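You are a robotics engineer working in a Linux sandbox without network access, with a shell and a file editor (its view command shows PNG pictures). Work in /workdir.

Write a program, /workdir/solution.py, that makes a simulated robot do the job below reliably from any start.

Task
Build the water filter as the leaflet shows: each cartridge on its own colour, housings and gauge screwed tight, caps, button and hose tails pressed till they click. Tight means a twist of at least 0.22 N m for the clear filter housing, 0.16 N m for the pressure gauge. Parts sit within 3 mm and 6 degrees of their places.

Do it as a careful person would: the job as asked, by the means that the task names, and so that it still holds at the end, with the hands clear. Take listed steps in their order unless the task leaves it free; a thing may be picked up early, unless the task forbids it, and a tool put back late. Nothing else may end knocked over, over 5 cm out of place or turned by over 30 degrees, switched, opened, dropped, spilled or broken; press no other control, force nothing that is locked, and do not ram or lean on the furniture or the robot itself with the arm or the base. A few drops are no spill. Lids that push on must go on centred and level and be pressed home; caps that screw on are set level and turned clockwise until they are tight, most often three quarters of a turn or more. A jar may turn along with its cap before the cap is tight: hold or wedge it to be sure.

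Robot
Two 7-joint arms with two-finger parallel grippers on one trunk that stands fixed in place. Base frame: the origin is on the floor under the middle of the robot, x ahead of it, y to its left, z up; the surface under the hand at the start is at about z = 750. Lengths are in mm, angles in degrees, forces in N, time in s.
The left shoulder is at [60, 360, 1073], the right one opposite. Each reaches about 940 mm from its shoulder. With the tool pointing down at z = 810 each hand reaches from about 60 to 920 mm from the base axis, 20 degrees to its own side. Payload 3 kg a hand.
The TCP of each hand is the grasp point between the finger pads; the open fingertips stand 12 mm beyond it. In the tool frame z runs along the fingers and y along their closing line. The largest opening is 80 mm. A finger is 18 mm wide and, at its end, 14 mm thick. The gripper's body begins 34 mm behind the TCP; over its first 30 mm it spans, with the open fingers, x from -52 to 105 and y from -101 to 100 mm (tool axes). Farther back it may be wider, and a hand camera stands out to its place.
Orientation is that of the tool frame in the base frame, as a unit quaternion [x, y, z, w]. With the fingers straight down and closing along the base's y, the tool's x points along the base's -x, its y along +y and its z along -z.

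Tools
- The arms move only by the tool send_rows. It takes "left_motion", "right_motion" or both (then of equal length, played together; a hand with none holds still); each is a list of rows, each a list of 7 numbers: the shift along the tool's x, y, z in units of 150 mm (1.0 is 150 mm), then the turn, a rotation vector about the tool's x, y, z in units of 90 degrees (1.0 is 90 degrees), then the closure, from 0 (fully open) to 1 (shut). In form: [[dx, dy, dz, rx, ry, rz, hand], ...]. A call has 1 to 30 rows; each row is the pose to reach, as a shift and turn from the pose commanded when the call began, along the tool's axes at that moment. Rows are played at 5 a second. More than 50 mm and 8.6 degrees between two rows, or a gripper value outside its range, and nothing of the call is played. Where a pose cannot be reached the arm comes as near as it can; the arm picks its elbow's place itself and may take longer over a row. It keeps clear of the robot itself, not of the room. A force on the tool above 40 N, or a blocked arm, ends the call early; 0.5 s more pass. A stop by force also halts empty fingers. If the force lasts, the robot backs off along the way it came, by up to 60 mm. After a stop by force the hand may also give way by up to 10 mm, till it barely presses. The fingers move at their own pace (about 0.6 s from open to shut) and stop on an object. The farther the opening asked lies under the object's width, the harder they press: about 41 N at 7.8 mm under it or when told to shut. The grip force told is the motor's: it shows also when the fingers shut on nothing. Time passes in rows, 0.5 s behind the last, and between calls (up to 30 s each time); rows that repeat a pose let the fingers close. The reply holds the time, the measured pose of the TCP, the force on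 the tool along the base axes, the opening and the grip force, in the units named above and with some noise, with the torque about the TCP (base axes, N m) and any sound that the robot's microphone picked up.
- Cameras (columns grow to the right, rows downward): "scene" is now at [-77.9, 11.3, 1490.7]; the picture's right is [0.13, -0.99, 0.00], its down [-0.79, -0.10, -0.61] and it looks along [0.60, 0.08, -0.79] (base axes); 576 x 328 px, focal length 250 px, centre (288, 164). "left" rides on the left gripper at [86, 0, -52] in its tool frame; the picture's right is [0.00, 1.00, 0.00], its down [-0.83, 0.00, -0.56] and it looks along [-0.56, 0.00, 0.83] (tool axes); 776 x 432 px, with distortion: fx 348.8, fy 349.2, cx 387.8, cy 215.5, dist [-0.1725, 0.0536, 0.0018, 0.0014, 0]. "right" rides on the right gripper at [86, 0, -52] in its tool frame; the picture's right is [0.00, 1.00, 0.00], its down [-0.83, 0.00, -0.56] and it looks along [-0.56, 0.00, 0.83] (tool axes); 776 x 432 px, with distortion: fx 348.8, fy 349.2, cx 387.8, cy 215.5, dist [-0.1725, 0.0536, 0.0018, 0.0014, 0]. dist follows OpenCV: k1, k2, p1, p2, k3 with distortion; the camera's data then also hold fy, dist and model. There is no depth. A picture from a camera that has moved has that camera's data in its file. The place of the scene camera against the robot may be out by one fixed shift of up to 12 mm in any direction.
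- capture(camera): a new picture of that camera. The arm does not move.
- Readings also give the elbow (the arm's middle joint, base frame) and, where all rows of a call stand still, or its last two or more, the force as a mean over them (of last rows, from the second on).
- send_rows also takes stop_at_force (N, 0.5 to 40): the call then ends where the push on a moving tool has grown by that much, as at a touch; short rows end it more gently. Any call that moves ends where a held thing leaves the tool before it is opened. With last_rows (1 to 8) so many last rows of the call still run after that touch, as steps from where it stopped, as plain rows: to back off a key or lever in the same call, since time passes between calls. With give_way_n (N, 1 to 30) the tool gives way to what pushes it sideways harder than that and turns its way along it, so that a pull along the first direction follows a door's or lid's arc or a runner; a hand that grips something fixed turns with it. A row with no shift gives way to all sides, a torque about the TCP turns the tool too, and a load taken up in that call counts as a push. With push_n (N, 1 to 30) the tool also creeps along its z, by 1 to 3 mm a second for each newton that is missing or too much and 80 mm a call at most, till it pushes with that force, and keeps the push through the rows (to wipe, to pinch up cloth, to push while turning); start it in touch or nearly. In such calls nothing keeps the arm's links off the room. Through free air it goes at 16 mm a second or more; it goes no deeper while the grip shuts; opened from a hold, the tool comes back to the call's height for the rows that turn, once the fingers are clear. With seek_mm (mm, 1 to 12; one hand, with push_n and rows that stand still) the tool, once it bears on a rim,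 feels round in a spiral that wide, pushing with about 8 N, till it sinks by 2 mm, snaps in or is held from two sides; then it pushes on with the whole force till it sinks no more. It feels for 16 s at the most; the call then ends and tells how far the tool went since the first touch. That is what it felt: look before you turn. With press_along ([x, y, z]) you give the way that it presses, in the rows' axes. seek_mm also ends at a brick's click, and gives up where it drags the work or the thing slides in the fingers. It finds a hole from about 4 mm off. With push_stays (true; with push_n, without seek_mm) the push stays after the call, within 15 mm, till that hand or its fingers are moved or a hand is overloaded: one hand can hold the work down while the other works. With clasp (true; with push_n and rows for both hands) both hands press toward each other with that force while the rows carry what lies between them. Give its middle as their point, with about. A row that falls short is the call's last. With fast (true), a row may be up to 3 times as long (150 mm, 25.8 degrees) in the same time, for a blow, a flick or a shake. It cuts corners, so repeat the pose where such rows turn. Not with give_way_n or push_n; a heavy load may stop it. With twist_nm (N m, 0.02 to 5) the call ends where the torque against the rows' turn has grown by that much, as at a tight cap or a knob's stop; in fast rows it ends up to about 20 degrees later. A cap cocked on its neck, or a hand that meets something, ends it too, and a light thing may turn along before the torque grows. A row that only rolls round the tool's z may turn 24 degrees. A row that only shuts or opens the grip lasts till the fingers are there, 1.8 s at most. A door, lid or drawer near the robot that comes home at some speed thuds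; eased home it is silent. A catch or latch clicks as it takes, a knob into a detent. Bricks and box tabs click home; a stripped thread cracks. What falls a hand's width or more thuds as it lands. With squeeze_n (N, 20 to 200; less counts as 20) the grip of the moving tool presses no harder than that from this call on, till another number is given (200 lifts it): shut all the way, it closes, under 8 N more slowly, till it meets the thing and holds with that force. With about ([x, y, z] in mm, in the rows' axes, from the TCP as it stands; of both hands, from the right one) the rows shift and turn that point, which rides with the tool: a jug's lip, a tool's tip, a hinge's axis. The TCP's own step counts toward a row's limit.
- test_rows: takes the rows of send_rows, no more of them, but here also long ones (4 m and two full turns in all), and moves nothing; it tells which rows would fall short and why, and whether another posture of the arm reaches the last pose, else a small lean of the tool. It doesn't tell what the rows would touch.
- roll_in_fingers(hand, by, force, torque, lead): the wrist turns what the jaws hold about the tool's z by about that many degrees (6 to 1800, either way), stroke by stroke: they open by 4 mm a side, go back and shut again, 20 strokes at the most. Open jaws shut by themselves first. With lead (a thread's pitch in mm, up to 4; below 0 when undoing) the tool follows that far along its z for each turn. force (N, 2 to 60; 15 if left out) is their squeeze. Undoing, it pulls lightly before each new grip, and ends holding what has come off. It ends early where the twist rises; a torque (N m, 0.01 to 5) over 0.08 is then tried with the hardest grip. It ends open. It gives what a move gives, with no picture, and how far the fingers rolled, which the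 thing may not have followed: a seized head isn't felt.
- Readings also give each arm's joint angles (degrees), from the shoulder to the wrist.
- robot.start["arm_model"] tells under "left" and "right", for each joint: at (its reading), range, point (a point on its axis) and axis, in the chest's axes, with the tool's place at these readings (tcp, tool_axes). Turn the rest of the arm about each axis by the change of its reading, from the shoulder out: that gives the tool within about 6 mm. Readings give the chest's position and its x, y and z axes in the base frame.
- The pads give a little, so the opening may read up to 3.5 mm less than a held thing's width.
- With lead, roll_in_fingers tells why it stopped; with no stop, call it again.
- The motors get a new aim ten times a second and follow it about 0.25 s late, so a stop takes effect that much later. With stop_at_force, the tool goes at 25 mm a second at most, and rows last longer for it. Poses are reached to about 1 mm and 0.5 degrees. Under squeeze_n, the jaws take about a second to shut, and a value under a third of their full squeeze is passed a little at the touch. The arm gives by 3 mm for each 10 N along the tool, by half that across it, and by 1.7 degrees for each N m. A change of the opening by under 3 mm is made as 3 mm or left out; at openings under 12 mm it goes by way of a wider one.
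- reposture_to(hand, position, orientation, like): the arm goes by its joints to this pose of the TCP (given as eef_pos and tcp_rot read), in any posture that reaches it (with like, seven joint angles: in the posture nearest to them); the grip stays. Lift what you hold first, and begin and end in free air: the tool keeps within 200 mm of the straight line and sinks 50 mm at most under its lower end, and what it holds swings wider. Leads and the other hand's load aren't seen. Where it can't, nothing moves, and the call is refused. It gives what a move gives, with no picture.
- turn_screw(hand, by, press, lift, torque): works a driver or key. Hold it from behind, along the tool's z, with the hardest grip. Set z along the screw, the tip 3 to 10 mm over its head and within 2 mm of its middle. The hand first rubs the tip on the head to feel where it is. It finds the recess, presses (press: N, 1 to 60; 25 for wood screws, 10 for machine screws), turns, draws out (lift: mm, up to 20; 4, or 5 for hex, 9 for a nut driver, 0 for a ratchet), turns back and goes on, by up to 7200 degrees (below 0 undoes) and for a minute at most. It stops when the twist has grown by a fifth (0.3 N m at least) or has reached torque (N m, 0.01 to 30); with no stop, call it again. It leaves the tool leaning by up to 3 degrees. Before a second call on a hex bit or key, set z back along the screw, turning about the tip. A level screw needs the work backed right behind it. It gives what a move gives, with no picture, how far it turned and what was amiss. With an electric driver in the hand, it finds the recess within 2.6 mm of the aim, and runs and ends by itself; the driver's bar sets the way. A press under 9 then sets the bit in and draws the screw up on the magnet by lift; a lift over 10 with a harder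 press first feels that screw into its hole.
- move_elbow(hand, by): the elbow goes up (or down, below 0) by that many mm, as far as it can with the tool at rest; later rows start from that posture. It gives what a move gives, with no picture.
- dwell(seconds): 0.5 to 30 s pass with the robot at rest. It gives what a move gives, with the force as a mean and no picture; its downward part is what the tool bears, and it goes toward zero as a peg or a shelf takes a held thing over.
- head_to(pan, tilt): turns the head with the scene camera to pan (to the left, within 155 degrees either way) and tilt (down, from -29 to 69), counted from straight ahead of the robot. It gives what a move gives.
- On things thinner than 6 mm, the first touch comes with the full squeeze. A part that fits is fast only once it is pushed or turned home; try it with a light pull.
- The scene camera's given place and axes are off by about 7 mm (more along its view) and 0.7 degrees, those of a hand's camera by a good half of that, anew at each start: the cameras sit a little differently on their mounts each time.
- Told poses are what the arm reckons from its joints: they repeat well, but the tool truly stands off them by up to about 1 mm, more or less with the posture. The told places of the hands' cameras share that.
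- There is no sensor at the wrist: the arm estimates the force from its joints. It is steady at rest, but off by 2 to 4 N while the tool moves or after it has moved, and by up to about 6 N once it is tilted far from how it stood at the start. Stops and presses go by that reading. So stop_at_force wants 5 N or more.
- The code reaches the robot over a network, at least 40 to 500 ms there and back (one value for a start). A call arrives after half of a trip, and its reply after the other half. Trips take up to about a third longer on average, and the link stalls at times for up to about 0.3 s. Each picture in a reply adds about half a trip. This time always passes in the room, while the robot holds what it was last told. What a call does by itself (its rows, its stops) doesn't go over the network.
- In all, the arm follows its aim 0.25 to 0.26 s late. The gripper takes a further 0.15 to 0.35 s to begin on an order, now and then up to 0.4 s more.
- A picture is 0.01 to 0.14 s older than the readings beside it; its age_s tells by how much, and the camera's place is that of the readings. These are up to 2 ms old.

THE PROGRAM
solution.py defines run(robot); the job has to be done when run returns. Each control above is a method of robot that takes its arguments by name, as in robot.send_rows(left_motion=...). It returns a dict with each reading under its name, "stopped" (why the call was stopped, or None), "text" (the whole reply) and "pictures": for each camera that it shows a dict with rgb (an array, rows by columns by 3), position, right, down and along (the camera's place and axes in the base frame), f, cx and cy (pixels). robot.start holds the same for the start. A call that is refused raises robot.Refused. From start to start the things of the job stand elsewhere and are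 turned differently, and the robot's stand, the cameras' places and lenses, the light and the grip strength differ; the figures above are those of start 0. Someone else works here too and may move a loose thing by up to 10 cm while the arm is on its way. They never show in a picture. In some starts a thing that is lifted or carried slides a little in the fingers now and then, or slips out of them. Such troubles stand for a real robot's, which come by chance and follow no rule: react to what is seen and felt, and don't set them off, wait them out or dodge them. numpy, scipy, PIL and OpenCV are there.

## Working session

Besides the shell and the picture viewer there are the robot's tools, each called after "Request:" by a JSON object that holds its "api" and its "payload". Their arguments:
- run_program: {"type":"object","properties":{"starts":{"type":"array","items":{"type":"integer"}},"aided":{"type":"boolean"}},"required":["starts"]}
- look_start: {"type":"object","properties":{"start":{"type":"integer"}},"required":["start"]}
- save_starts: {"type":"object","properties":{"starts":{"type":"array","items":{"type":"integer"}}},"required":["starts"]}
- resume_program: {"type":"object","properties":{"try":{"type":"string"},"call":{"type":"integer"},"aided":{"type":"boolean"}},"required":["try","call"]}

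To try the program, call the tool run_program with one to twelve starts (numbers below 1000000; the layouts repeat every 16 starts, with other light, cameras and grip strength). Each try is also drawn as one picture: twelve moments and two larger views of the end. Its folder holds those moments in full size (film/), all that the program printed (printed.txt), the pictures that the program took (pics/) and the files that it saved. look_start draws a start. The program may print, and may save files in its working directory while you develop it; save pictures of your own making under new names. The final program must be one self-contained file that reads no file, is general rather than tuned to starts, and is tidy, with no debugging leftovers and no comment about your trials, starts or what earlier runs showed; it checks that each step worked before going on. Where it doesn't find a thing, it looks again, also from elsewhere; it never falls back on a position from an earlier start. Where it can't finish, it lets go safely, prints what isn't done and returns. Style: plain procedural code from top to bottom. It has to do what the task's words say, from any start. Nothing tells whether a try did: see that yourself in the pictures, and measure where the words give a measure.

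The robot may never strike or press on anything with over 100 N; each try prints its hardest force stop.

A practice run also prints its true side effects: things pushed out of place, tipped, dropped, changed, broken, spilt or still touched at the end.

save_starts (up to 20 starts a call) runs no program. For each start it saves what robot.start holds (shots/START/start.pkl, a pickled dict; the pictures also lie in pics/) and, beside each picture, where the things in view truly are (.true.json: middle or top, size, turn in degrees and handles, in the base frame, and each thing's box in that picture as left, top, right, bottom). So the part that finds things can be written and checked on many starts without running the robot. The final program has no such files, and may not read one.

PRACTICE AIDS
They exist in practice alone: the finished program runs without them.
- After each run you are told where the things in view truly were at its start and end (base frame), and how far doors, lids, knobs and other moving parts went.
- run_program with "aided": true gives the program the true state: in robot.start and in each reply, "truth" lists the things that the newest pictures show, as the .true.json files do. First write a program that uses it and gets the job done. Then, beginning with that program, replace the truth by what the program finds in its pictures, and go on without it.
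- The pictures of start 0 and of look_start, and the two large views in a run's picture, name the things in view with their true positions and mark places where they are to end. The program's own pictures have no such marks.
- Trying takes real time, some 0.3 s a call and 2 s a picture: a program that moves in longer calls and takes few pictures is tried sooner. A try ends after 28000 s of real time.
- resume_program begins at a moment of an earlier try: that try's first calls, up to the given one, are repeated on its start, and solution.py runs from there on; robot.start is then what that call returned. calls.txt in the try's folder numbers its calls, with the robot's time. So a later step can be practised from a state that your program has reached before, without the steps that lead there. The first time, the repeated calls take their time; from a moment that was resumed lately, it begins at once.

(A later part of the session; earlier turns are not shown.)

```bash
cd /workdir; cat src/k_mount.py src/c_move.py src/dev.py
```

```text
# ---------------------------------------------------------------- mounting parts

# Heights of a part's foot over the base's bottom: seated, surely entered on its seat, and clear of all under it.
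SEATS = {"button": (30.5, 36.5, 72), "tail": (30.5, 36.5, 72), "gauge": (30.5, 37.7, 72), "ring": (30.3, 45, 90),
         "cap": (145, 149.5, 180), "housing": (35, 47.5, 175), **{colour: (46, 62.5, 92) for colour in COLOURS}}
CLICKS = ("button", "tail", "cap")
# Threads: pitch (mm), the usual turn till tight (degrees), and the twist to end with (N m).
THREADS = {"gauge": (1.25, 1450, 0.28), "housing": (3.0, 1080, 0.34)}


def seat_line():
    """The line on which this step's part goes home: its point at the level of the base's bottom, and its direction."""
    kind, place = S["step"]
    follow()
    if kind == "cap":
        cartridge = things_of(place)[0]
        return cartridge["p"] - cartridge["rot"][:, 2] * BOSS_TOP, cartridge["rot"][:, 2]
    return S["base"]["p"] + S["base"]["rot"] @ (*{**PEGS, **BOSSES}[place], 0), S["base"]["rot"][:, 2]


def foot_height(part):
    point, axis = seat_line()
    return float((part["p"] - point) @ axis)


def seat_taken():
    """The part, not yet fast, that has entered on this step's seat."""
    kind, (point, axis) = S["step"][0], seat_line()
    (seat, entered, _), slack = SEATS[kind], 4 * (kind == "ring")
    return next((part for part in things_of(kind) if part["on"] != "base" and seat - 8 < foot_height(part) < entered + 2 + slack
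                 and np.linalg.norm(np.cross(part["p"] - point, axis)) < 4 + slack and tilt_of(part) < 30), None)


def put_home(part, higher=0.0):
    point, axis = seat_line()
    part.update(p=point + axis * (SEATS[part["kind"]][0] + higher), rot=swing(UP, axis))


def see_on_seat(part, views):
    """Fit a part on this step's seat, at home, higher up or, if it is a ring, hanging aslant. Tells whether it is there."""
    kind, axis = part["kind"], seat_line()[1]
    put_home(part)
    starts = [(part["p"] + axis * z, part["rot"]) for z in np.arange(5, SEATS[kind][1] - SEATS[kind][0] + 2, 5)]
    starts += [(part["p"] + axis * 8, turn(heading(yaw), 17) @ part["rot"]) for yaw in YAWS[::4] if kind == "ring"]
    return refit(part, views, (0.8, 0.8, 2, 3, 3, 0.1), starts=starts, least=0.3, reaches=(6, 4, 3, 2))


def find_on_seat(views):
    part = new_thing(S["step"][0], np.zeros(3), np.eye(3))
    put_home(part)
    if see_on_seat(part, best_views(part, views)):
        S["things"].append(part)


def over_seat(local, height, rot):
    """The tool's pose, near this attitude, that holds a part on its seat's line at this height."""
    point, axis = seat_line()
    rot = swing(rot @ local[1][:, 2], axis) @ rot
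    return point + axis * height - rot @ local[0], rot


def mounting(hand):
    """The cheapest attitude for this hand at the seat. For a thread it is the start of a stroke of so many degrees."""
    kind = S["step"][0]
    local, (seat, _, clear) = held(hand)["local"] if held(hand) else (UP * END_GRIP[kind][1], DOWN), SEATS[kind]
    p, rot = (np.array(column) for column in zip(*(over_seat(local, seat + 14 * (kind == "ring"), tool_down(yaw)) for yaw in YAWS)))
    cost, blocker = rate(hand, p, rot, [], obstacles([held(hand), seat_taken()]), clear - seat)
    plans = []
    for steps in (9, 7, 5, 3) if kind in THREADS else (0,):
        for first in range(len(YAWS)):
            worst = max(range(first - steps, first + 1), key=lambda k: cost[k])
            effort = angle_of(rot[first] @ tool_pose(hand)[1].T) / 120 + (30 / steps if steps else 0)
            plans.append(dict(hand=hand, cost=cost[worst] + effort, blocker=blocker[worst], rot=tool_down(YAWS[first]), stroke=15.0 * steps))
    return min(plans, key=lambda plan: plan["cost"])


def sight(hand):
    """Look where the seat is and how the part sits in the fingers."""
    (kind, place), view = S["step"], look(hand)
    if not refit(S["base"], [view], (3, 3, 0.3, 0.2, 0.2, 1.5), least=0.23, reaches=(12, 8, 5, 3, 2)):
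        raise Trouble("the base is not where it was")
    follow()
    if kind == "cap":
        refit(things_of(place)[0], [view], (1, 1, 0.3, 0.7, 0.7, 0.1))
        attach(things_of(place)[0], "base")
    if held(hand):
        check_hold(hand, view, (0.7, 0.7, 1, 3, 3, 0.3) if kind == "ring" else (0.7, 0.3, 1.5, 0.2, 1.5, 0.2))
    return view


def push(hand, force, **options):
    """Push along the fingers. Beyond 30 N, the most that can be asked for, a short step against the arm's spring adds to it."""
    if force > 30:
        send_rows(hand, [((0, 0, 1.6), (0, 0, 0), 0)] * 3)
    else:
        send(hand, [aimed_pose(hand)] * 5, push_n=force, **options)


def lay_ring(hand, rot):
    """Drop the held ring round its boss. The inner finger keeps wide of the spigot till the last moment."""
    ring, (_, entered, clear) = held(hand), SEATS["ring"]
    at = lambda height, wide: over_seat((ring["local"][0] * (1, wide, 0) + UP * 15.5, DOWN), height, rot)
    travel(hand, *at(clear, 1.17))
    for pose in ((entered + 7, 1.17), (entered, 1)):
        sight(hand)
        if feel_to(hand, *at(*pose)) > 3:
            raise Trouble("the ring meets something on its way down")
    note_height(ring)  #DEV


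def engage(hand, rot):
    """Bring the held part over its seat and onto it. If it lands on the rim, feel for the way in."""
    part = held(hand)
    seat, entered, clear = SEATS[part["kind"]]
    travel(hand, *over_seat(part["local"], clear, rot))
    sight(hand)
    if feel_to(hand, *over_seat(part["local"], entered + 9, rot)) > 8:
        raise Trouble(f"the {part['kind']} meets something on its way down")
    for _ in range(3):
        sight(hand)
        feel_to(hand, *over_seat(part["local"], seat, rot), step=2)
        note_height(part)  #DEV
        if foot_height(part) > entered:
            push(hand, 9, seek_mm=4)
            note_height(part)  #DEV
        if foot_height(part) <= entered or S["clicked"]:
            return
        back_off(hand, 10)
    raise Trouble(f"the {part['kind']} does not go onto its seat")


def regrip(hand, part, rot, level):
    """Bring the open fingers square to a part that stands on its seat at this height, and shut them."""
    width, height = END_GRIP[part["kind"]]
    move(hand, *over_seat((UP * height, DOWN), level, rot))
    put_home(part, level - SEATS[part["kind"]][0])
    seize(hand, part, width)


def press(hand, rot):
    """Press the held part home till it clicks; a cartridge has no click. A new hold takes the side load off it."""
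    part = held(hand)
    seat = SEATS[part["kind"]][0]
    for forces in ((9, 15), (15, 22, 27, 30, 34, 38)):
        if len(forces) > 2:
            loosen(hand, 9)
            regrip(hand, part, rot, max(foot_height(part), seat + 1))
        for force in forces:
            push(hand, force)
            note_height(part)  #DEV
            if S["clicked"] or part["kind"] in COLOURS and foot_height(part) < seat + 2:
                return


def turned(pose, point, axis, degrees):
    """The pose turned clockwise about a line."""
    spin = turn(axis, -degrees)
    return point + spin @ (pose[0] - point), spin @ pose[1]


def screw(hand, rot, stroke):
    """Turn the held part down its thread stroke by stroke, then tighten it in small steps to a measured twist."""
    part, (point, axis) = held(hand), seat_line()
    kind = part["kind"]
    (pitch, usual, tight), width, seat = THREADS[kind], END_GRIP[kind][0], SEATS[kind][0]
    level, total, snug = min(foot_height(part), seat + pitch * usual / 360), 0.0, False
    twist = lambda: reading(hand, "ft_torque") @ axis
    while total < 1.7 * usual:
        start, free = aimed_pose(hand), twist()
        stopped = False
        if snug:
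            for angle in np.arange(2, min(stroke, 41), 2):
                send(hand, [turned((start[0] - 2 * axis, start[1]), point, axis, angle)])
                if twist() - free > tight + 0.1:
                    break
        else:
            stopped = send(hand, [turned(start, point, axis, angle) for angle in np.arange(7.5, stroke + 1, 7.5)], push_n=6, twist_nm=0.45)
        went, loaded = (rotvec(start[1].T @ tool_pose(hand)[1])[2] + 90) % 360 - 90, twist()
        total += max(went, 20)
        level = max(level - pitch * went / 360, foot_height(part), seat)
        part["on"] = None
        grip(hand, width + 12)
        say("stroke", kind, "went", went, "total", total, "level", level, foot_height(part), "snug", snug, "twist", loaded - twist(), loaded - free)  #DEV
        if snug and loaded - twist() > tight:
            return
        snug = loaded - twist() > 0.1 if snug else stopped
        send_rows(hand, [((0, 0, -4), (0, 0, -angle), width + 12) for angle in np.linspace(0, went, int(abs(went) / 23) + 2)])
        regrip(hand, part, rot, level)
    raise Trouble(f"the {kind} does not get tight")


def seated(part):
    """Whether the part, as it was last seen, sits at its place."""
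    point, axis = seat_line()
    say("seated", part["kind"], part["p"] - point - axis * SEATS[part["kind"]][0], angle_between(part["rot"][:, 2], axis))  #DEV
    return np.linalg.norm(part["p"] - point - axis * SEATS[part["kind"]][0]) < 3 and angle_between(part["rot"][:, 2], axis) < 6


def flatten_ring(hand, ring):
    """Bring a ring that hangs on its boss down: gather its low side in, wipe its high side off the boss, and press both."""
    point, axis = seat_line()
    slope, rots = (ring["rot"][:, 2] - axis) * (1, 1, 0), np.array([tool_down(yaw) for yaw in YAWS])
    cost = rate(hand, np.tile(point + axis * (SLAB + 15.5), (len(rots), 1)), rots, finger_boxes(68), obstacles([ring, S["base"]]))[0]
    rot = rots[(cost - 20 * np.abs(rots[:, :, 1] @ unit(slope)) + angle_of(rots @ tool_pose(hand)[1].T) / 90).argmin()]
    S["gap"][hand], at = 68, lambda height: (point + axis * height, rot)
    travel(hand, *at(SLAB + 60))
    feel_to(hand, *at(SLAB + 15.5), step=3)
    grip(hand, 54)
    grip(hand, 62)
    move(hand, *at(BOSS_TOP + 26))
    grip(hand, 36)
    feel_to(hand, *at(BOSS_TOP + 14.2), step=3)
    grip(hand, 47)
    feel_to(hand, *at(SLAB + 17.5), step=3)
    back_off(hand, HOVER)


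def fasten(part, plan):
    """Bring a part that is on its seat home, take the hand away and check the result."""
    hand, kind = plan["hand"], part["kind"]
    if kind in THREADS:
        screw(hand, plan["rot"], plan["stroke"])
        back_off(hand, HOVER)
    elif held(hand):
        if kind != "ring":
            press(hand, plan["rot"])
        let_go(hand)
    if kind in CLICKS:
        if not S["clicked"]:
            raise Trouble(f"the {kind} does not click")
    else:
        for attempt in range(3):
            if not see_on_seat(part, [sight(hand)]):
                forget(part)
                raise Trouble(f"the {kind} is not seen on its seat")
            if seated(part):
                break
            if kind != "ring" or attempt == 2:
                raise Trouble(f"the {kind} does not sit at its place")
            flatten_ring(hand, part)
    if kind not in COLOURS:
        put_home(part)
    attach(part, "base")


def mount(hand):
    """Mount the held part."""
    part, plan = held(hand), mounting(hand)
    if plan["cost"] >= BLOCKED:
        raise Trouble(f"the hand has no room at the seat of the {part['kind']}")
    park(OTHER[hand])
    S["clicked"] = False
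    (lay_ring if part["kind"] == "ring" else engage)(hand, plan["rot"])
    fasten(part, plan)


def finish(part, plan):
    """Take a new hold of a part that is already on its seat, and bring it home."""
    hand, (width, height) = plan["hand"], END_GRIP[part["kind"]]
    park(OTHER[hand])
    S["gap"][hand] = width + 15
    at = lambda higher: over_seat((UP * height, DOWN), max(foot_height(part), SEATS[part["kind"]][0]) + higher, plan["rot"])
    travel(hand, *at(HOVER))
    if part["kind"] != "ring":
        see_on_seat(part, [sight(hand)])
        if feel_to(hand, *at(0)) > 4:
            raise Trouble(f"the fingers do not get down beside the {part['kind']}")
        seize(hand, part, width)
    fasten(part, plan)

# ---------------------------------------------------------------- moving

def call(name, **arguments):
    try:
        reply = getattr(S["robot"], name)(**arguments)
    except S["robot"].Refused as refusal:
        raise Trouble(f"{name} was refused: {refusal}")
    if "left_eef_pos" in reply:
        S["reading"] = reply
    heard = " ".join(text for text in reply["text"].splitlines() if text.startswith("heard"))
    S["clicked"] |= "snap" in heard or "click" in heard
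    trace_call(name, arguments, reply)  #DEV
    return reply


def reading(hand, what):
    return np.array(S["reading"][f"{hand}_{what}"], float)


def tool_pose(hand):
    return reading(hand, "eef_pos"), Rotation.from_quat(reading(hand, "tcp_rot")).as_matrix()


def aimed_pose(hand):
    """The pose that rows count from: between the last one asked for and the measured one."""
    p, rot = tool_pose(hand)
    aim = S["aim"].get(hand)
    if aim is None or np.linalg.norm(aim[0] - p) > 3 or angle_of(aim[1] @ rot.T) > 1.5:
        return p, rot
    return p + 0.6 * (aim[0] - p), from_rotvec(0.6 * rotvec(aim[1] @ rot.T)) @ rot


def arrived(hand, p, rot):
    here = tool_pose(hand)
    return np.linalg.norm(here[0] - p) < 4 and angle_of(here[1] @ rot.T) < 3


def send_rows(hand, steps, **options):
    """Play steps of a shift (mm) and a turn (degrees) along the tool's axes, and an opening (mm)."""
    rows = [[*(float(v) / 150 for v in shift), *(float(v) / 90 for v in spin), float(np.clip(1 - gap / 80, 0, 1))]
            for shift, spin, gap in steps]
    S["aim"][hand], S["gap"][hand], S["busy"] = None, steps[-1][2], hand
    reply = call("send_rows", **{hand + "_motion": rows}, **options)
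    if held(hand) and S["gap"][hand] == 0 and reading(hand, "opening") < held(hand)["width"] - 3:
        held(hand)["width"] = reading(hand, "opening")
        raise Trouble(f"the {held(hand)['kind']} has slipped")
    return reply


def send(hand, poses, **options):
    """Play these poses (base frame). Tells whether the call was stopped."""
    for first in range(0, len(poses), 30):
        (p0, rot0), some = aimed_pose(hand), poses[first:first + 30]
        if send_rows(hand, [(rot0.T @ (p - p0), rotvec(rot0.T @ rot), S["gap"][hand]) for p, rot in some], **options)["stopped"]:
            return True
        S["aim"][hand] = None if "push_n" in options else some[-1]
        if first + 30 < len(poses) and not arrived(hand, *some[-1]):
            return True
    return False


def line(start, end, step=40.0):
    """Poses along the straight way from start to end."""
    (p0, rot0), (p1, rot1) = start, end
    w = rotvec(rot1 @ rot0.T)
    n = int(max(np.linalg.norm(p1 - p0) / step, np.linalg.norm(w) / 7)) + 1
    return [(p0 + (p1 - p0) * i / n, from_rotvec(w * i / n) @ rot0) for i in range(1, n + 1)]


def move(hand, p, rot, step=30.0):
    """Go straight to a pose through free air."""
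    if send(hand, line(aimed_pose(hand), (p, rot), step) + [(p, rot)]):
        raise Trouble(f"the {hand} hand was stopped on its way")


def feel_to(hand, p, rot, step=5.0):
    """Come into line with a pose and go to it along the fingers, ending at a touch. Tells how far short it fell."""
    for _ in range(2):
        start = aimed_pose(hand)
        far = (p - start[0]) @ rot[:, 2]
        above, near = (p - rot[:, 2] * far, rot), (p - rot[:, 2] * min(far, 4), rot)
        stopped = send(hand, line(start, above, 5) + line(above, near, step) + line(near, (p, rot), 1.5), stop_at_force=7)
        short = float((p - tool_pose(hand)[0]) @ rot[:, 2])
        if not stopped or short < 1.5 or reading(hand, "force") @ rot[:, 2] < -5:
            break
    return short


def pull_free(hand, poses):
    """Play poses that lead away from the work, and come back if something heavy hangs on the hand."""
    start, before = aimed_pose(hand), reading(hand, "force")[2]
    if send(hand, poses, stop_at_force=7) and reading(hand, "force")[2] > min(before, 0) - 6:
        send(hand, line(aimed_pose(hand), poses[-1], 5))
    if reading(hand, "force")[2] < min(before, 0) - 6:
        send(hand, line(aimed_pose(hand), start, 3))
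        return False
    return True


def back_off(hand, far):
    p, rot = aimed_pose(hand)
    move(hand, p - rot[:, 2] * far, rot, step=20)


def grip(hand, gap, squeeze=200):
    """Open or shut the fingers, and tell the opening."""
    S["gap"][hand] = gap
    for _ in range(2):
        if not send(hand, [aimed_pose(hand)], squeeze_n=squeeze):
            break
    return float(reading(hand, "opening"))


def go_by_joints(hand, p, rot):
    quaternion, like = Rotation.from_matrix(rot).as_quat(), postures(hand, p, rot)[0][0]
    S["aim"][hand], S["busy"] = None, hand
    if call("reposture_to", hand=hand, position=p.tolist(), orientation=quaternion.tolist(), like=like.tolist())["stopped"]:
        raise Trouble(f"the {hand} arm was stopped on its way")


def begin(robot):
    start = robot.start
    S.update(robot=robot, reading=start, aim={}, gap={hand: 80.0 for hand in HANDS}, busy=HANDS[0], clicked=False, spot=None,
             failed=[], lost=set(), step=None, fix={}, mount={}, gain={}, things=[], leaflet=[], fixtures=[], shelf=740.0, chest=np.array(start["chest position"], float),
             arms={hand: {k: np.array(v) for k, v in start["arm_model"][hand].items()} for hand in HANDS})
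    for hand in HANDS:
        S["arms"][hand]["axis"] = unit(S["arms"][hand]["axis"])
        picture, (p, rot) = start["pictures"][hand], tool_pose(hand)
        S["mount"][hand] = (rot.T @ (np.array(picture["position"]) - p),
                            rot.T @ np.array([picture[k] for k in ("right", "down", "along")]).T)

# ---- development helpers (not in the final file)
import time, pickle, os, traceback
DEV = dict(n=0, log=None, pics=[], t0=time.time(), truth=[], cpu=0)
def say(*a):
    if DEV["log"] is None: DEV["log"] = open("log.txt", "w")
    print(*[np.round(x, 1).tolist() if isinstance(x, np.ndarray) else round(float(x), 2) if isinstance(x, float) else x for x in a], file=DEV["log"], flush=True)
def trace_call(name, arguments, r):
    DEV["n"] += 1
    if name == "capture":
        h = arguments["camera"]; DEV["truth"] = r.get("truth") or []
        pic = dict(r["pictures"][h]); pic["rgb"] = cv2.imencode(".png", pic["rgb"], [cv2.IMWRITE_PNG_COMPRESSION, 1])[1]
        os.makedirs("cap", exist_ok=True)
        pickle.dump(dict(n=DEV["n"], cam=h, pic=pic, truth=r.get("truth"), r={k: v for k, v in S["reading"].items() if k not in ("pictures", "text", "truth", "arm_model")},
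                         S={k: S.get(k) for k in ("things", "base", "fix", "gain", "mount", "leaflet", "fixtures", "gap", "arms", "chest", "step", "lost", "failed")}), open(f"cap/{DEV['n']}.pkl", "wb"))
        say(f"#{DEV['n']} capture {h}"); return
    extra = [l for l in r["text"].split("\n") if not l.startswith(("left_", "right_", "clock", "chest", "head", "right joints", "left joints", "stops so far", "stopped in row"))]
    hs = [h for h in HANDS if arguments.get("hand") == h or h + "_motion" in arguments]
    opt = {k: v for k, v in arguments.items() if k not in ("left_motion", "right_motion", "hand", "position", "orientation", "like")}
    s = f"#{DEV['n']} {name[:3]} t={r.get('clock')} rt={time.time()-DEV['t0']:.0f} " + " ".join(f"{k[:5]}={v}" for k, v in opt.items())
    for h in hs:
        if h + "_eef_pos" in r: s += f" {h[0].upper()}{len(arguments.get(h+'_motion',''))} {r[h+'_eef_pos']} F{r[h+'_force']} T{r[h+'_ft_torque'][2]} o{r[h+'_opening']} q3={r[h+'_joint angles'][2]:.0f} q7={r[h+'_joint angles'][6]:.0f}"
    say(s.replace(", ", " "), "STOP " + r["stopped"].replace("the commanded pose", "cp").replace("the force on the tool", "F").replace(" (the readings are from after the stop)", "").replace("stopped in ", "")[:110] if r["stopped"] else "", *extra)
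TRUE_NAMES = {"base": "filter base", "ring": "sealing ring", "white": "white sed", "black": "black carbon", "orange": "orange resin", "tail": "hose tail", "button": "button", "gauge": "gauge", "cap": "end cap", "housing": "housing"}
def true_error(thing):
    c = [t for t in DEV["truth"] if TRUE_NAMES.get(thing["kind"], "?") in t["name"]]
    if not c: return ""
    m = thing["p"] + thing["rot"][:, 2] * {"base": 33, "gauge": 14.5, "cap": 7, "button": 8.5}.get(thing["kind"], height_of(thing["kind"]) / 2)
    t = min(c, key=lambda t: np.linalg.norm(m - t["centre"]))
    return f"ERR{(m - t['centre']).round(1).tolist()} tilt {tilt_of(thing):.0f}/{t.get('tilt')}".replace(", ", " ")
def note_fit(thing, before, tries):
    say("  fit", thing["kind"], thing["on"] or "", f"{thing['score']:.2f}/{thing['evidence']:.0f}", "moved", thing["p"] - before[0], f"{angle_between(thing['rot'][:,2], before[1][:,2]):.1f}d",
        *([f"{t['evidence']:.0f}" for t in tries] if len(tries) > 1 else []), true_error(thing))
def note_stock():
    say("STOCK", "; ".join(f"{t['kind']}{middle(t).round().astype(int).tolist()}t{tilt_of(t):.0f}s{t.get('score',0):.2f}".replace(", ", " ") for t in S["things"] if not t["on"] and t["kind"] != "pin"),
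        "MISSING", {k: n - len(things_of(k)) for k, n in WANTED.items() if n != len(things_of(k))})
def note_height(part):
    say("  height", part["kind"], foot_height(part), "aside", part["p"] - seat_line()[0] - seat_line()[1] * foot_height(part), "clicked", S["clicked"])
def note_plan(plan):
    kind, place = S["step"]
    say(f"PLAN #{DEV['n']} t={S['reading']['clock']} {kind}>{place}:", plan["hand"], plan["use"], plan["part"]["kind"], middle(plan["part"]).round(), f"tilt {tilt_of(plan['part']):.0f} cost {plan['cost']:.0f}", "mount" if plan["mount"] else "STAGE")
def note_trouble(error):
    say(f"TROUBLE #{DEV['n']}", error)
_run = run
ONLY = {}
HANG = ()
_let_go = let_go
def let_go(hand):
    if DEV.get("hang") and held(hand)["kind"] == "ring" and S["step"][0] == "ring" and seat_taken():
        DEV["hang"] += 1; p, rot = aimed_pose(hand)
        move(hand, p + UP * 2.5, rot); move(hand, p + UP * 2.5 + rot @ heading(DEV["hang"] * 100.0) * (3.0 + DEV["hang"] % 3), rot); say("HANG")
    _let_go(hand)
def run(robot):
    cv2.setNumThreads(1)
    pickle.dump({k: v for k, v in robot.start.items() if k not in ("text", "pictures")}, open("start.pkl", "wb"))
    k = int(os.getcwd().split("start")[-1].split("_")[0]) if "start" in os.getcwd() else -1
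    DEV["hang"] = int(k in HANG)
    if k in ONLY: STEPS[:] = [s for s in STEPS if any(s[0] == w or (w == "cart" and s[0] in COLOURS) for w in ONLY[k].split())]
    try: _run(robot)
    except Exception: say("CRASH", traceback.format_exc()); print("CRASH")
    if "room" in S: pickle.dump({k: S[k] for k in ("room", "floor")}, open("maps.pkl", "wb"))
    say("END", S["reading"]["clock"], "cpu", time.process_time())
```

```bash
cd /workdir; cat ld.py ov.py pm2.py t45.py t31.py lg.sh rep.sh mk.sh final.sh; ls runs | tail -15; du -sh runs; df -h /workdir | tail -1
```

```text
import os;os.environ['OMP_NUM_THREADS']=os.environ['OPENBLAS_NUM_THREADS']='1'
import pickle,time,sys,glob
exec(''.join(open(f).read() for f in sorted(glob.glob('/workdir/src/[a-y]_*.py'))))
cv2.setNumThreads(0);np.set_printoptions(precision=2,suppress=True,linewidth=170)
def say(*a): print(*[round(x,2) if isinstance(x,float) else x for x in a])
MOUNT=(np.array([86.4,0,-52.1]),np.array([[0,1,0],[-.827,0,-.5622],[-.5622,0,.827]]).T)
def load(run):
    d=pickle.load(open(glob.glob(f'/workdir/runs/{run}')[-1]+'/pics.pkl','rb'))
    st=d['start']
    S.clear()
    S.update(reading=st,aim={},gap={h:80. for h in HANDS},chest=np.array(st['chest position']),arms={h:{k:np.array(v) for k,v in st['arm_model'][h].items()} for h in HANDS},fix={},gain={},things=[],leaflet=[],lost=set(),failed=[],mount={h:MOUNT for h in HANDS})
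    for h in HANDS: S['arms'][h]['axis']=unit(S['arms'][h]['axis'])
    V=[];T={}
    for e in d['pics']:
        S['reading']=e['r']
        v=make_view(e['pic'],e['cam'] if e['cam']!='scene' else None);v['n']=e['n'];v['r']=e['r'];V.append(v)
        for t in e['truth'] or []: T[(t['name'],tuple(t['centre']))]=t
    return V,list(T.values()),d
import os
def survey_of(run,V): return [v for v in V if v['hand'] and v['gap']>70][:10 if run[:3]=='006' else 14]
def loadc(run):
    V,T,d=load(run);f='/workdir/v/fix_'+run.replace('*','')+'.pkl'
    if os.path.exists(f): S['fix'],S['pts']=pickle.load(open(f,'rb'))
    else:
        S['pts']=calibrate(survey_of(run,V));pickle.dump((S['fix'],S['pts']),open(f,'wb'))
    for v in V:
        if v['hand']: correct(v,S['fix'][v['hand']])
    return V,T,d
KN={'blue':'base','red':'ring','white':'white','black':'black','orange':'orange','brass':'tail','yellow':'button','pressure':'gauge','green':'cap','clear':'housing'}
def truth_things(T):
    out=[]
    for t in T:
        k=KN.get(t['name'].split()[0])
        if k is None or not any(w in t['name'] for w in('filter','seal','cartr','tail','button','gauge','end cap')) or 'board' in t['name']: continue
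        h=66 if k=='base' else height_of(k)
        th=new_thing(k,np.array(t['centre'])-[0,0,h/2],turn(UP,t['yaw']+(90 if k=='base' else 0)-0));th['t']=t
        if k=='base': th['rot']=turn(UP,t['yaw'])
        out.append(th)
    return out
exec(open('/workdir/ov.py').read())

NEW=[f'017_start{n}' for n in (96,97,98,100,102,103,109,111)]
OLD=[f'006_start{n}' for n in range(48,64)]
def loadt(run):
    V,T,d=loadc(run);S['things'],S['gain']=pickle.load(open(f'/workdir/v/things_{run}.pkl','rb'));find_leaflet(S['pts']);return V,T,d
def tilt(t): return angle_between(t['rot'][:,2],UP)
def true_of(g,TT):
    c=[t for t in TT if t['kind']==g['kind']]
    return min(c,key=lambda t:np.linalg.norm(np.array(t['t']['centre'])-middle(g)))['t'] if c else None
def pmap(f,L):
    import multiprocessing as mp
    with mp.Pool(2) as p: return p.map(f,L,1)

def rundir(s): return sorted(glob.glob(f'/workdir/runs/*_start{s}/cap' if '_' not in str(s) else f'/workdir/runs/{s}/cap'))[-1][:-4]
def capture(s,n,state=True):
    """view of capture n of start s, with S as it was then"""
    d=pickle.load(open(f'{rundir(s)}/cap/{n}.pkl','rb'))
    if state: S.update(d['S']); S.update(aim={},busy=d['cam'],clicked=False,spot=None);S['lost']=S.get('lost') or set();S['failed']=S.get('failed') or []
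    keep=S.get('reading'); S['reading']=d['r']
    d['pic']['rgb']=cv2.imdecode(d['pic']['rgb'],1)
    v=make_view(d['pic'],d['cam']);v['n']=n;v['truth']=d['truth'] or [];v['r']=d['r']
    if not state and keep: S['reading']=keep
    return v
def caps(s): return sorted(int(os.path.basename(f)[:-4]) for f in glob.glob(f'{rundir(s)}/cap/*.pkl'))
def nearest(kind,p): return min(things_of(kind),key=lambda t:np.linalg.norm(middle(t)-p))
def true_near(v,thing):
    nm={"base": "filter base", "ring": "sealing ring", "white": "white sed", "black": "black carbon", "orange": "orange resin", "tail": "hose tail", "button": "button", "gauge": "gauge", "cap": "end cap", "housing": "housing"}[thing['kind']]
    c=[t for t in v['truth'] if nm in t['name']]
    return min(c,key=lambda t:np.linalg.norm(middle(thing)-t['centre'])) if c else None
note_fit=note_stock=note_height=note_plan=note_trouble=lambda *a:None
# overlay helper: crops round things with the model's visible edges
def crop(view,group,size=230,draw=True,margin=1.15,txt='',span=None,up=True):
    th=group[0];c=middle(th);far=np.linalg.norm(c-view['eye'])
    r=span or (150 if th['kind']=='base' else np.hypot(height_of(th['kind'])/2,max(t[2] for t in SHAPES[th['kind']])))*margin
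    # re-projected virtual pinhole camera looking straight at the thing
    z=unit(c-view['eye']); x=np.cross(z,UP) if abs(z[2])<.995 else view['axes'][:,0]; A=frame(z,x)
    g=(np.arange(size)-size/2+.5)/size*2*r; X,Y=np.meshgrid(g,g)
    P=c+X[...,None]*A[:,0]+Y[...,None]*A[:,1]
    px=project(view,P).astype(np.float32)
    im=cv2.remap(view['rgb'],px,None,cv2.INTER_CUBIC)
    im=(255*(im/255.)**.75).astype(np.uint8)[...,::-1].copy()
    if draw:
        try:
            pts,nor,col,sh=outline(view,th,others(th,view))
            q=(pts-view['eye'])@A; uv=q[:,:2]/q[:,2:]*far/(2*r)*size+size/2-.5
            for u,k in zip(uv,sh): cv2.circle(im,(int(u[0]*16),int(u[1]*16)),12,(255,255,0) if k else (255,0,255),-1,cv2.LINE_AA,4)
        except Exception as e: print(e)
    cv2.putText(im,txt or f"{th['kind']} {far:.0f}",(2,11),0,.38,(0,255,255),1)
    return im
def sheet(ims,cols,f='v/a.png'):
    ims=list(ims)
    while len(ims)%cols: ims.append(np.zeros_like(ims[0]))
    cv2.imwrite('/workdir/'+f,np.vstack([np.hstack(ims[i:i+cols]) for i in range(0,len(ims),cols)]))
def diag(view,th,size=320,margin=1.3,txt=''):
    """overlay: green = found edge, red = not found; short line to the measured edge"""
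    im=crop(view,[th],size,draw=False,margin=margin,txt=txt or f"{th['kind']} {th.get('score',0):.2f}/{th.get('evidence',0):.0f}")
    c=middle(th);far=np.linalg.norm(c-view['eye']);r=150 if th['kind']=='base' else np.hypot(height_of(th['kind'])/2,max(t[2] for t in SHAPES[th['kind']]))*margin
    z=unit(c-view['eye']); x=np.cross(z,UP) if abs(z[2])<.995 else view['axes'][:,0]; A=frame(z,x)
    pts,nor,col,sh=outline(view,th,others(th,view))
    if not len(pts): return im
    out,scale,worth=measure(view,pts,nor,col,sh,2)
    def uv(P): q=(P-view['eye'])@A; return q[:,:2]/q[:,2:]*far/(2*r)*size+size/2-.5
    for a,b,w,k in zip(uv(pts),uv(pts+nor*out[:,None]),worth,sh):
        w=min(w*1.3,1);colr=(255*int(k),int(255*w),int(255*(1-w)))
        cv2.circle(im,(int(a[0]*16),int(a[1]*16)),22,colr,-1,cv2.LINE_AA,4);cv2.line(im,(int(a[0]*16),int(a[1]*16)),(int(b[0]*16),int(b[1]*16)),colr,1,cv2.LINE_AA,4)
    return im
# pm2.py cols scale start:n start:n ... -> v/a.png montage of whole captures
from ld import *
cols,sc=int(sys.argv[1]),float(sys.argv[2]);ims=[]
for a in sys.argv[3:]:
    s,ns=a.split(':')
    for n in ns.split(','):
        n=min(caps(s),key=lambda c:abs(c-int(n)));v=capture(s,n);im=(255*(v['rgb']/255.)**.8).astype(np.uint8)[...,::-1]
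        im=cv2.resize(im,None,fx=sc,fy=sc,interpolation=cv2.INTER_AREA if sc<1 else cv2.INTER_CUBIC);cv2.putText(im,f'{s} {n}',(2,12),0,.45,(0,255,255),1);ims.append(im)
sheet(ims,cols)
# true and false candidates for gauge and tail, each searched with neither known
from t31 import *
def one(run):
    V,T=survey_views(run);out=[]
    keep=[x for x in S['things'] if x['kind'] not in('gauge','tail')]
    for kind,n in (('gauge',1),('tail',2)):
        S['things']=list(keep);find(V,BENCH,kind,n)
        S['things']=list(keep)
        tr=[u for u in T if NM[kind] in u['name']]
        C=[t for t in S['tried'] if plausible(t,MAT_Z)]
        near=lambda t,u:np.linalg.norm(middle(t)[:2]-u['centre'][:2])
        good=[max([t for t in C if near(t,u)<6],key=lambda t:t['evidence'],default=None) for u in tr]
        bad=sorted([t for t in C if min(near(t,u) for u in tr)>18 and t['score']>0.2],key=lambda t:-t['evidence'])[:1]
        what=lambda t:min(T,key=lambda u:near(t,u))['name'][-9:]
        out.append(f"{kind} "+' '.join(f"{t['score']:.2f}/{t['evidence']:.0f}t{tilt_of(t):.0f}" if t else 'NONE' for t in good)+' bad '+' '.join(f"{t['score']:.2f}/{t['evidence']:.0f}t{tilt_of(t):.0f} {what(t)}" for t in bad))
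    print(run[-3:],' | '.join(out),flush=True)
if __name__=='__main__': pmap(one,[os.path.basename(d) for d in sorted(glob.glob('runs/02[014]_start*'))])
# t31.py start.. : redo the first survey offline
from ld import *
def survey_views(s):
    log=open(rundir(s)+'/log.txt').read().split('STOCK')[0]
    ns=[int(l[1:].split()[0]) for l in log.split('\n') if 'capture' in l]
    capture(s,[n for n in caps(s) if n>ns[-1]][0]); keep=dict(S)
    V=[capture(s,n,False) for n in ns]
    T={}
    for v in V:
        for t in v['truth']: T[(t['name'],tuple(np.round(np.array(t['centre'])/8)))]=t
    return V,list(T.values())
NM={"base": "filter base", "ring": "sealing ring", "white": "white sed", "black": "black carbon", "orange": "orange resin", "tail": "hose tail", "button": "button", "gauge": "gauge", "cap": "end cap", "housing": "housing"}
if __name__=='__main__':
    s=sys.argv[1];V,T=survey_views(s)
    S['things']=[t for t in S['things'] if t['kind']!='housing']
    find(V,BENCH,'housing',3)
    for t in S['tried']: print(middle(t).round(),round(tilt_of(t)),round(t['score'],2),round(t['evidence']),[v['n'] for v in best_views(t,V)])
    print([(t['centre'],t['yaw'],t.get('tilt')) for t in T if 'housing' in t['name']])
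    t=max([t for t in S['tried'] if np.linalg.norm(middle(t)[:2]-[322,340])<60],key=lambda t:t['evidence'])
    sheet([crop(v,[t]) for v in best_views(t,V)],2)
#!/bin/bash
# lg.sh run from to : log lines between call numbers, shortened
f=$(ls /workdir/runs/*_start$1/log.txt | tail -1)
awk -v a=$2 -v b=$3 '/^#/{n=substr($1,2)+0} n>=a&&n<=b' $f | grep -v "capture\|fit pin" | sed -E 's/ rt=[0-9]+//; s/, /,/g; s/ sen / /' | cut -c1-${4:-190}
#!/bin/bash
# rep.sh RUN : troubles etc. of a batch
for d in /workdir/runs/$1_start*; do k=${d##*start}; echo "== $k (L$((k%16))) $(grep -h ^END $d/log.txt) $(tail -1 $d/printed.txt | cut -c1-100)"
grep -h "^TROUBLE\|CRASH\|^PLAN.*finish" $d/log.txt | cut -c1-150; grep -h "^STOCK" $d/log.txt | grep -o "MISSING {.\+}" | sort | uniq -c
grep -h "^stroke" $d/log.txt | grep "snug True" | awk '{printf "%s %s %s; ", substr($2,1,1),$6,$13}'; echo "staged $(grep -c STAGE $d/log.txt)"; grep "40 N\|heard: thud\|crack\|out of reach" $d/log.txt | sed -E 's/ rt=[0-9]+//; s/, /,/g; s/F\[.*q7=-?[0-9]+//' | cut -c1-130; done
#!/bin/bash
# mk.sh [exp.py] : solution.py = sources + dev helpers (+ experiment)
cd /workdir; (echo "import os;os.environ['OMP_NUM_THREADS']=os.environ['OPENBLAS_NUM_THREADS']='1'"; cat src/[a-y]_*.py src/dev.py $1) > solution.py; python3 -m py_compile solution.py
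#!/bin/bash
# final.sh : solution.py = sources without dev lines
cd /workdir; cat src/[a-y]_*.py | grep -v '#DEV' > solution.py; python3 -m py_compile solution.py; python3 lint.py solution.py
024_start206
024_start207
025_start199
026_start195
026_start198
026_start200
026_start205
026_start209
026_start212
026_start213
026_start215
026_start217
026_start219
026_start220
026_start222
6.8G	runs
/dev/vda        252G  8.9G   73G  11% /
```

```bash
cd /workdir; cat t33.py; ./lg.sh 220 1 125 200 | grep -v "^#[0-9]* sen" | head -90
```

```text
# redo first survey offline for runs, compare with truth
from t31 import *
def one(s):
    V,T=survey_views(s); t0=time.process_time()
    S['things']=[];S['lost']=set();S['step']=None
    take_stock(V,BENCH)
    out=[]
    for t in S['things']:
        if t['kind']=='pin': continue
        c=[u for u in T if NM[t['kind']] in u['name']]
        m=t['p']+t['rot'][:,2]*{"base":33,"gauge":14.5}.get(t['kind'],height_of(t['kind'])/2)
        u=min(c,key=lambda u:np.linalg.norm(m-u['centre'])) if c else None
        e=np.linalg.norm(m-u['centre']) if u else -1
        if e>3 or e<0 or t['score']<0.4 or (t['kind']!='base' and min(abs(tilt_of(t)-(u.get('tilt') or 0)),abs(180-tilt_of(t)-(u.get('tilt') or 0)))>6): out.append(f"{t['kind']} e{e:.0f} s{t['score']:.2f} t{tilt_of(t):.0f}/{u and u.get('tilt')}")
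    print(s,'missing',missing(),out,f'cpu {time.process_time()-t0:.0f}',flush=True)
if __name__=='__main__': pmap(one,sys.argv[1:])
#1 t=4.1  R17 [299.5 -579.9 1119.9] F[0.4 -0.1 0.5] T0.05 o80.1 q3=-23 q7=-26 
#2 rep t=5.8  R0 [300.0 -579.8 1119.7] F[1.0 0.3 0.0] T-0.07 o80.1 q3=-0 q7=-42 
#3 t=8.5  L10 [563.1 85.3 1054.8] F[0.8 -0.4 0.3] T0.09 o80.1 q3=13 q7=54 
#5 t=12.2  L14 [602.7 416.0 1057.7] F[0.0 -0.3 -0.5] T-0.05 o80.1 q3=-2 q7=4 
#7 t=15.3  L11 [407.8 489.3 1057.4] F[-1.0 0.2 -0.1] T0.05 o80.1 q3=-7 q7=-13 
#9 t=19.8  L18 [388.6 180.9 1039.6] F[0.0 0.1 0.3] T0.06 o80.1 q3=23 q7=85 
#11 t=25.0  L21 [476.4 117.8 1027.3] F[0.5 1.4 -0.8] T0.04 o80.1 q3=20 q7=9 
#13 t=28.3  L12 [380.6 160.2 1035.0] F[0.1 0.8 -0.1] T-0.03 o80.1 q3=15 q7=-35 
#15 t=31.8  L13 [540.9 367.9 1038.0] F[0.8 0.0 0.0] T0.05 o80.1 q3=3 q7=-77 
#17 t=35.3  L13 [329.9 562.9 1046.5] F[0.3 0.6 0.4] T0.03 o80.1 q3=-10 q7=-62 
#19 t=38.8  L13 [299.9 580.6 1119.6] F[0.4 0.2 0.5] T-0.05 o80.1 q3=-13 q7=-34 
#20 rep t=40.0  L0 [299.7 579.6 1120.2] F[-0.1 -0.3 0.0] T-0.05 o80.1 q3=-0 q7=-42 
#21 t=44.7  R20 [564.1 -85.7 1057.8] F[1.1 -1.0 -1.5] T0.02 o80.1 q3=49 q7=59 
#23 t=48.5  R14 [603.7 -416.5 1058.7] F[1.1 0.3 -0.3] T-0.03 o80.1 q3=33 q7=7 
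#25 t=51.6  R11 [408.7 -489.6 1058.4] F[0.6 0.0 -0.4] T-0.19 o80.1 q3=27 q7=-21 
#27 t=56.1  R18 [387.9 -180.9 1039.9] F[0.1 -0.7 1.1] T-0.16 o80.1 q3=50 q7=68 
#29 t=61.6  R23 [477.0 -118.1 1027.9] F[-0.5 -1.7 -1.1] T-0.28 o80.1 q3=60 q7=12 
#31 t=65.3  R14 [380.9 -159.5 1036.1] F[1.6 -0.4 -0.5] T-0.13 o80.1 q3=38 q7=-48 
#33 t=69.0  R13 [541.3 -367.8 1038.5] F[-0.4 -0.9 -0.6] T-0.01 o80.1 q3=33 q7=-82 
#35 t=72.5  R13 [330.8 -562.7 1046.8] F[-1.0 0.6 -1.1] T-0.02 o80.1 q3=14 q7=-74 
  fit base  0.77/519 moved [0.1,-0.0,0.2] 0.1d ERR[-0.5 -0.0 0.5] tilt 0/0
STOCK base[537 19 790]t0s0.77; ring[502 -292 772]t0s0.84; ring[410 -293 772]t0s0.78; ring[594 -290 772]t0s0.83; cap[605 -178 764]t0s0.73; cap[404 -192 764]t0s0.72; cap[366 -145 764]t0s0.68; orange[500
PLAN #36 t=72.5 button>button: left other button [409.0,155.0,763.0] tilt 10 cost 51 STAGE
#37 t=105.8  R13 [300.3 -580.3 1119.8] F[1.6 -0.8 1.4] T-0.14 o80.1 q3=8 q7=-48 
#38 t=112.4  L26 [402.9 144.5 831.5] F[1.4 1.1 -0.8] T0.01 o33.3 q3=30 q7=-56 
  fit button  0.19/-2 moved [-1.4,0.2,-0.1] 0.8d ERR[82.6 -166.4 3.2] tilt 10/90
#40 t=114.1  L4 [402.7 143.9 911.8] F[1.6 -0.8 0.1] T0.05 o33.3 q3=34 q7=-76 
  fit button  0.35/3 moved [-2.4,-3.6,-0.1] 10.8d ERR[82.1 -168.6 3.3] tilt 5/90
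TROUBLE #41 the button is not where it was
#42 t=117.2 stop_=7 L11 [399.3 136.7 960.9] F[0.5 1.2 -0.4] T-0.07 o33.3 q3=34 q7=-82 
#43 t=119.8  L8 [418.0 191.2 1006.2] F[1.0 -1.5 1.9] T0.0 o79.6 q3=32 q7=-74 
#45 t=123.9  L16 [376.1 173.3 1006.0] F[-0.3 0.2 -0.4] T-0.01 o79.6 q3=41 q7=-12 
#47 t=128.2  L17 [382.9 127.7 1006.2] F[-0.3 -0.2 -2.1] T-0.03 o79.6 q3=47 q7=48 
  fit base  0.61/259 moved [0.4,-0.0,-0.1] 0.2d ERR[-0.2 -0.0 0.4] tilt 0/0
  fit orange  0.82/124 moved [0.1,0.2,-0.0] 0.1d ERR[0.6 0.5 -0.1] tilt 0/0
  fit housing  0.29/13 moved [0.8,0.5,-0.4] 0.5d ERR[0.1 -0.3 0.6] tilt 90/90
  fit housing  0.70/81 moved [-0.7,-2.3,2.9] 1.2d ERR[-1.1 -0.2 2.6] tilt 91/90
  fit white  0.68/78 moved [0.4,0.1,0.1] 0.3d ERR[0.8 -0.1 0.0] tilt 0/0
  fit button  0.41/12 moved [0.6,-3.2,-0.6] 12.7d ERR[84.2 -167.9 2.7] tilt 11/90
  fit tail  0.42/15 moved [0.6,-0.2,0.4] 2.9d ERR[1.8 -0.7 0.9] tilt 102/100
  fit tail  0.33/10 moved [1.2,1.8,-0.2] 10.4d ERR[4.2 7.0 14.8] tilt 10/100
STOCK base[537 19 790]t0s0.61; ring[502 -292 772]t0s0.84; ring[410 -293 772]t0s0.78; ring[594 -290 772]t0s0.83; cap[605 -178 764]t0s0.73; cap[404 -192 764]t0s0.72; cap[366 -145 764]t0s0.68; orange[500
PLAN #48 t=128.2 button>button: right other button [326.0,322.0,758.0] tilt 14 cost 63 STAGE
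#49 t=149.1  L18 [299.3 579.8 1120.0] F[-0.1 -0.2 -0.5] T0.06 o79.6 q3=-4 q7=-39 
#50 t=156.5  R30 [331.1 44.9 948.9] F[0.8 -1.3 -1.2] T-0.09 o33.8 q3=46 q7=-132 
#51 t=160.3  R16 [323.1 305.4 827.9] F[1.0 -1.0 1.1] T-0.08 o33.8 q3=39 q7=-166 
  fit button  0.40/6 moved [-3.2,-0.3,-0.2] 6.9d ERR[-1.7 0.8 -1.5] tilt 13/90
#53 t=164.6 stop_=7 R17 [323.4 319.6 771.2] F[0.3 -3.7 6.0] T-0.06 o33.5 q3=39 q7=-178 
#54 t=165.8 squee=200 R1 [325.5 319.6 771.1] F[2.4 -2.6 4.7] T-0.14 o16.4 q3=39 q7=-178 
  fit button right 0.06/-4 moved [-0.0,-0.3,0.4] 0.1d ERR[-0.5 0.5 -2.1] tilt 12/91
#56 t=167.7 stop_=7 R5 [323.7 319.7 788.7] F[0.8 -0.4 -1.2] T-0.02 o16.4 q3=40 q7=-179 
#57 t=175.3  R30 [387.1 165.6 846.2] F[1.5 -1.4 -0.3] T0.01 o16.4 q3=15 q7=-40 
#58 t=178.7  R14 [414.4 100.4 803.4] F[-0.9 0.5 0.0] T-0.12 o16.4 q3=0 q7=22 
#59 t=181.5 stop_=7 R11 [414.2 99.6 778.7] F[1.4 -1.1 0.0] T-0.27 o16.4 q3=1 q7=22 
#60 t=182.9  R2 [414.2 99.6 778.8] F[1.4 -1.2 0.1] T-0.3 o28.3 q3=1 q7=22 
#61 t=184.7 stop_=7 R6 [415.0 99.3 804.1] F[1.3 -0.4 0.1] T-0.3 o28.3 q3=1 q7=22 
#62 t=185.9  R3 [414.7 99.7 838.4] F[1.9 -1.0 0.0] T-0.06 o28.3 q3=-1 q7=21 
PLAN #62 t=185.9 button>button: left end button [415.0,100.0,765.0] tilt 0 cost 7 mount
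#63 t=192.9  R28 [298.1 -579.7 1118.9] F[0.3 -0.9 0.5] T-0.18 o28.3 q3=-34 q7=-16 
#64 rep t=195.1  R0 [300.1 -579.5 1120.6] F[0.3 -1.5 0.6] T-0.02 o28.3 q3=-1 q7=-42 
#65 t=200.8  L23 [414.0 99.1 835.7] F[-0.4 0.6 0.2] T-0.01 o33.3 q3=48 q7=87 
  fit button  0.42/5 moved [1.7,0.7,-0.1] 2.5d ERR[1.9 1.6 -1.6] tilt 3/90
#67 t=204.9 stop_=7 L16 [415.5 100.1 775.0] F[0.1 -0.2 -0.3] T0.04 o33.3 q3=34 q7=100 
#68 t=206.1 squee=200 L1 [415.4 100.5 775.1] F[0.1 0.3 0.1] T0.09 o16.4 q3=33 q7=100 
  fit button left 0.14/-2 moved [-0.3,-0.2,-0.7] 0.0d ERR[1.7 0.6 -2.2] tilt 0/90
#70 t=208.0 stop_=7 L5 [415.1 100.9 794.8] F[0.8 1.0 -1.0] T-0.07 o16.4 q3=38 q7=96 
#71 t=211.3  L12 [494.1 -23.8 847.1] F[0.1 1.0 0.0] T0.09 o16.4 q3=44 q7=81 
  fit base  0.54/55 moved [0.3,0.1,0.2] 0.0d ERR[0.2 0.1 0.7] tilt 0/0
  fit button left 0.06/-3 moved [-0.2,-0.1,-1.2] 0.1d -3 -2 -5 -6 ERR[2.5 0.3 -2.7] tilt 0/90
#73 t=214.2 stop_=7 L9 [494.6 -24.7 821.4] F[0.7 0.5 0.0] T0.07 o16.4 q3=41 q7=82 
  fit base  0.46/31 moved [0.1,0.0,0.0] 0.0d ERR[0.3 0.1 0.7] tilt 0/0
  fit button left 0.06/-3 moved [-0.1,-0.0,-0.7] 0.0d -3 -3 -5 -6 ERR[2.1 1.5 -1.9] tilt 0/90
#75 t=217.0 stop_=7 L10 [495.0 -24.7 814.2] F[0.0 0.6 2.3] T0.11 o16.4 q3=40 q7=82 STOP row 8 (left hand): F changed by as much as was asked; cp now lies on the row's line,as far along as the tool 
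#76 t=218.4 stop_=7 L6 [494.4 -23.8 814.2] F[0.2 -0.3 3.1] T-0.01 o16.4 q3=40 q7=82 STOP row 4 (left hand): F changed by as much as was asked; cp now lies on the row's line,as far along as the tool 
  height button 38.46 aside [-0.2,0.8,0.0] clicked False
#77 t=227.3 push_=9 seek_=4 L5 [484.7 -28.1 804.8] F[-1.0 1.1 0.6] T-0.02 o16.4 q3=39 q7=83 STOP row 5 (left hand): it sank and bears again,or is held from two sides; cp is now the measured one the le
  height button 29.07 aside [-9.9,-3.6,-0.0] clicked False
#78 t=229.0 push_=9 L5 [484.9 -28.6 804.9] F[-1.9 2.0 8.9] T-0.03 o16.4 q3=38 q7=83 
  height button 29.17 aside [-9.6,-4.1,-0.0] clicked False
#79 t=230.6 push_=15 L5 [485.1 -29.1 804.8] F[-2.8 1.4 13.1] T-0.02 o16.4 q3=38 q7=83 
  height button 29.07 aside [-9.4,-4.6,-0.0] clicked False
#80 t=232.0  L2 [485.0 -28.0 803.5] F[-0.7 1.1 0.2] T-0.01 o25.5 q3=38 q7=83 
#81 t=233.0  L2 [495.0 -24.4 807.7] F[-1.0 0.6 -0.2] T0.0 o25.5 q3=38 q7=82 
#82 t=234.2 squee=200 L1 [494.9 -24.4 807.7] F[-1.0 0.6 -0.2] T0.0 o16.1 q3=38 q7=82 
#83 t=235.4 squee=200 L1 [494.9 -24.4 807.7] F[-1.0 0.6 -0.3] T0.0 o31.2 q3=38 q7=82 
TROUBLE #83 the fingers did not get the button
#84 t=238.0 stop_=7 L10 [495.4 -24.8 857.6] F[-1.2 0.5 -0.1] T-0.03 o31.2 q3=43 q7=79 
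#85 t=245.0  L30 [530.7 -23.7 1006.0] F[0.2 0.8 0.4] T-0.01 o79.8 q3=80 q7=-96 
#86 t=246.4  L4 [533.1 -23.8 1006.2] F[0.5 -0.4 0.9] T0.05 o79.8 q3=80 q7=-102 
#88 t=250.9  L18 [504.1 11.9 1005.9] F[1.4 0.4 0.8] T-0.03 o79.8 q3=68 q7=-40 
```

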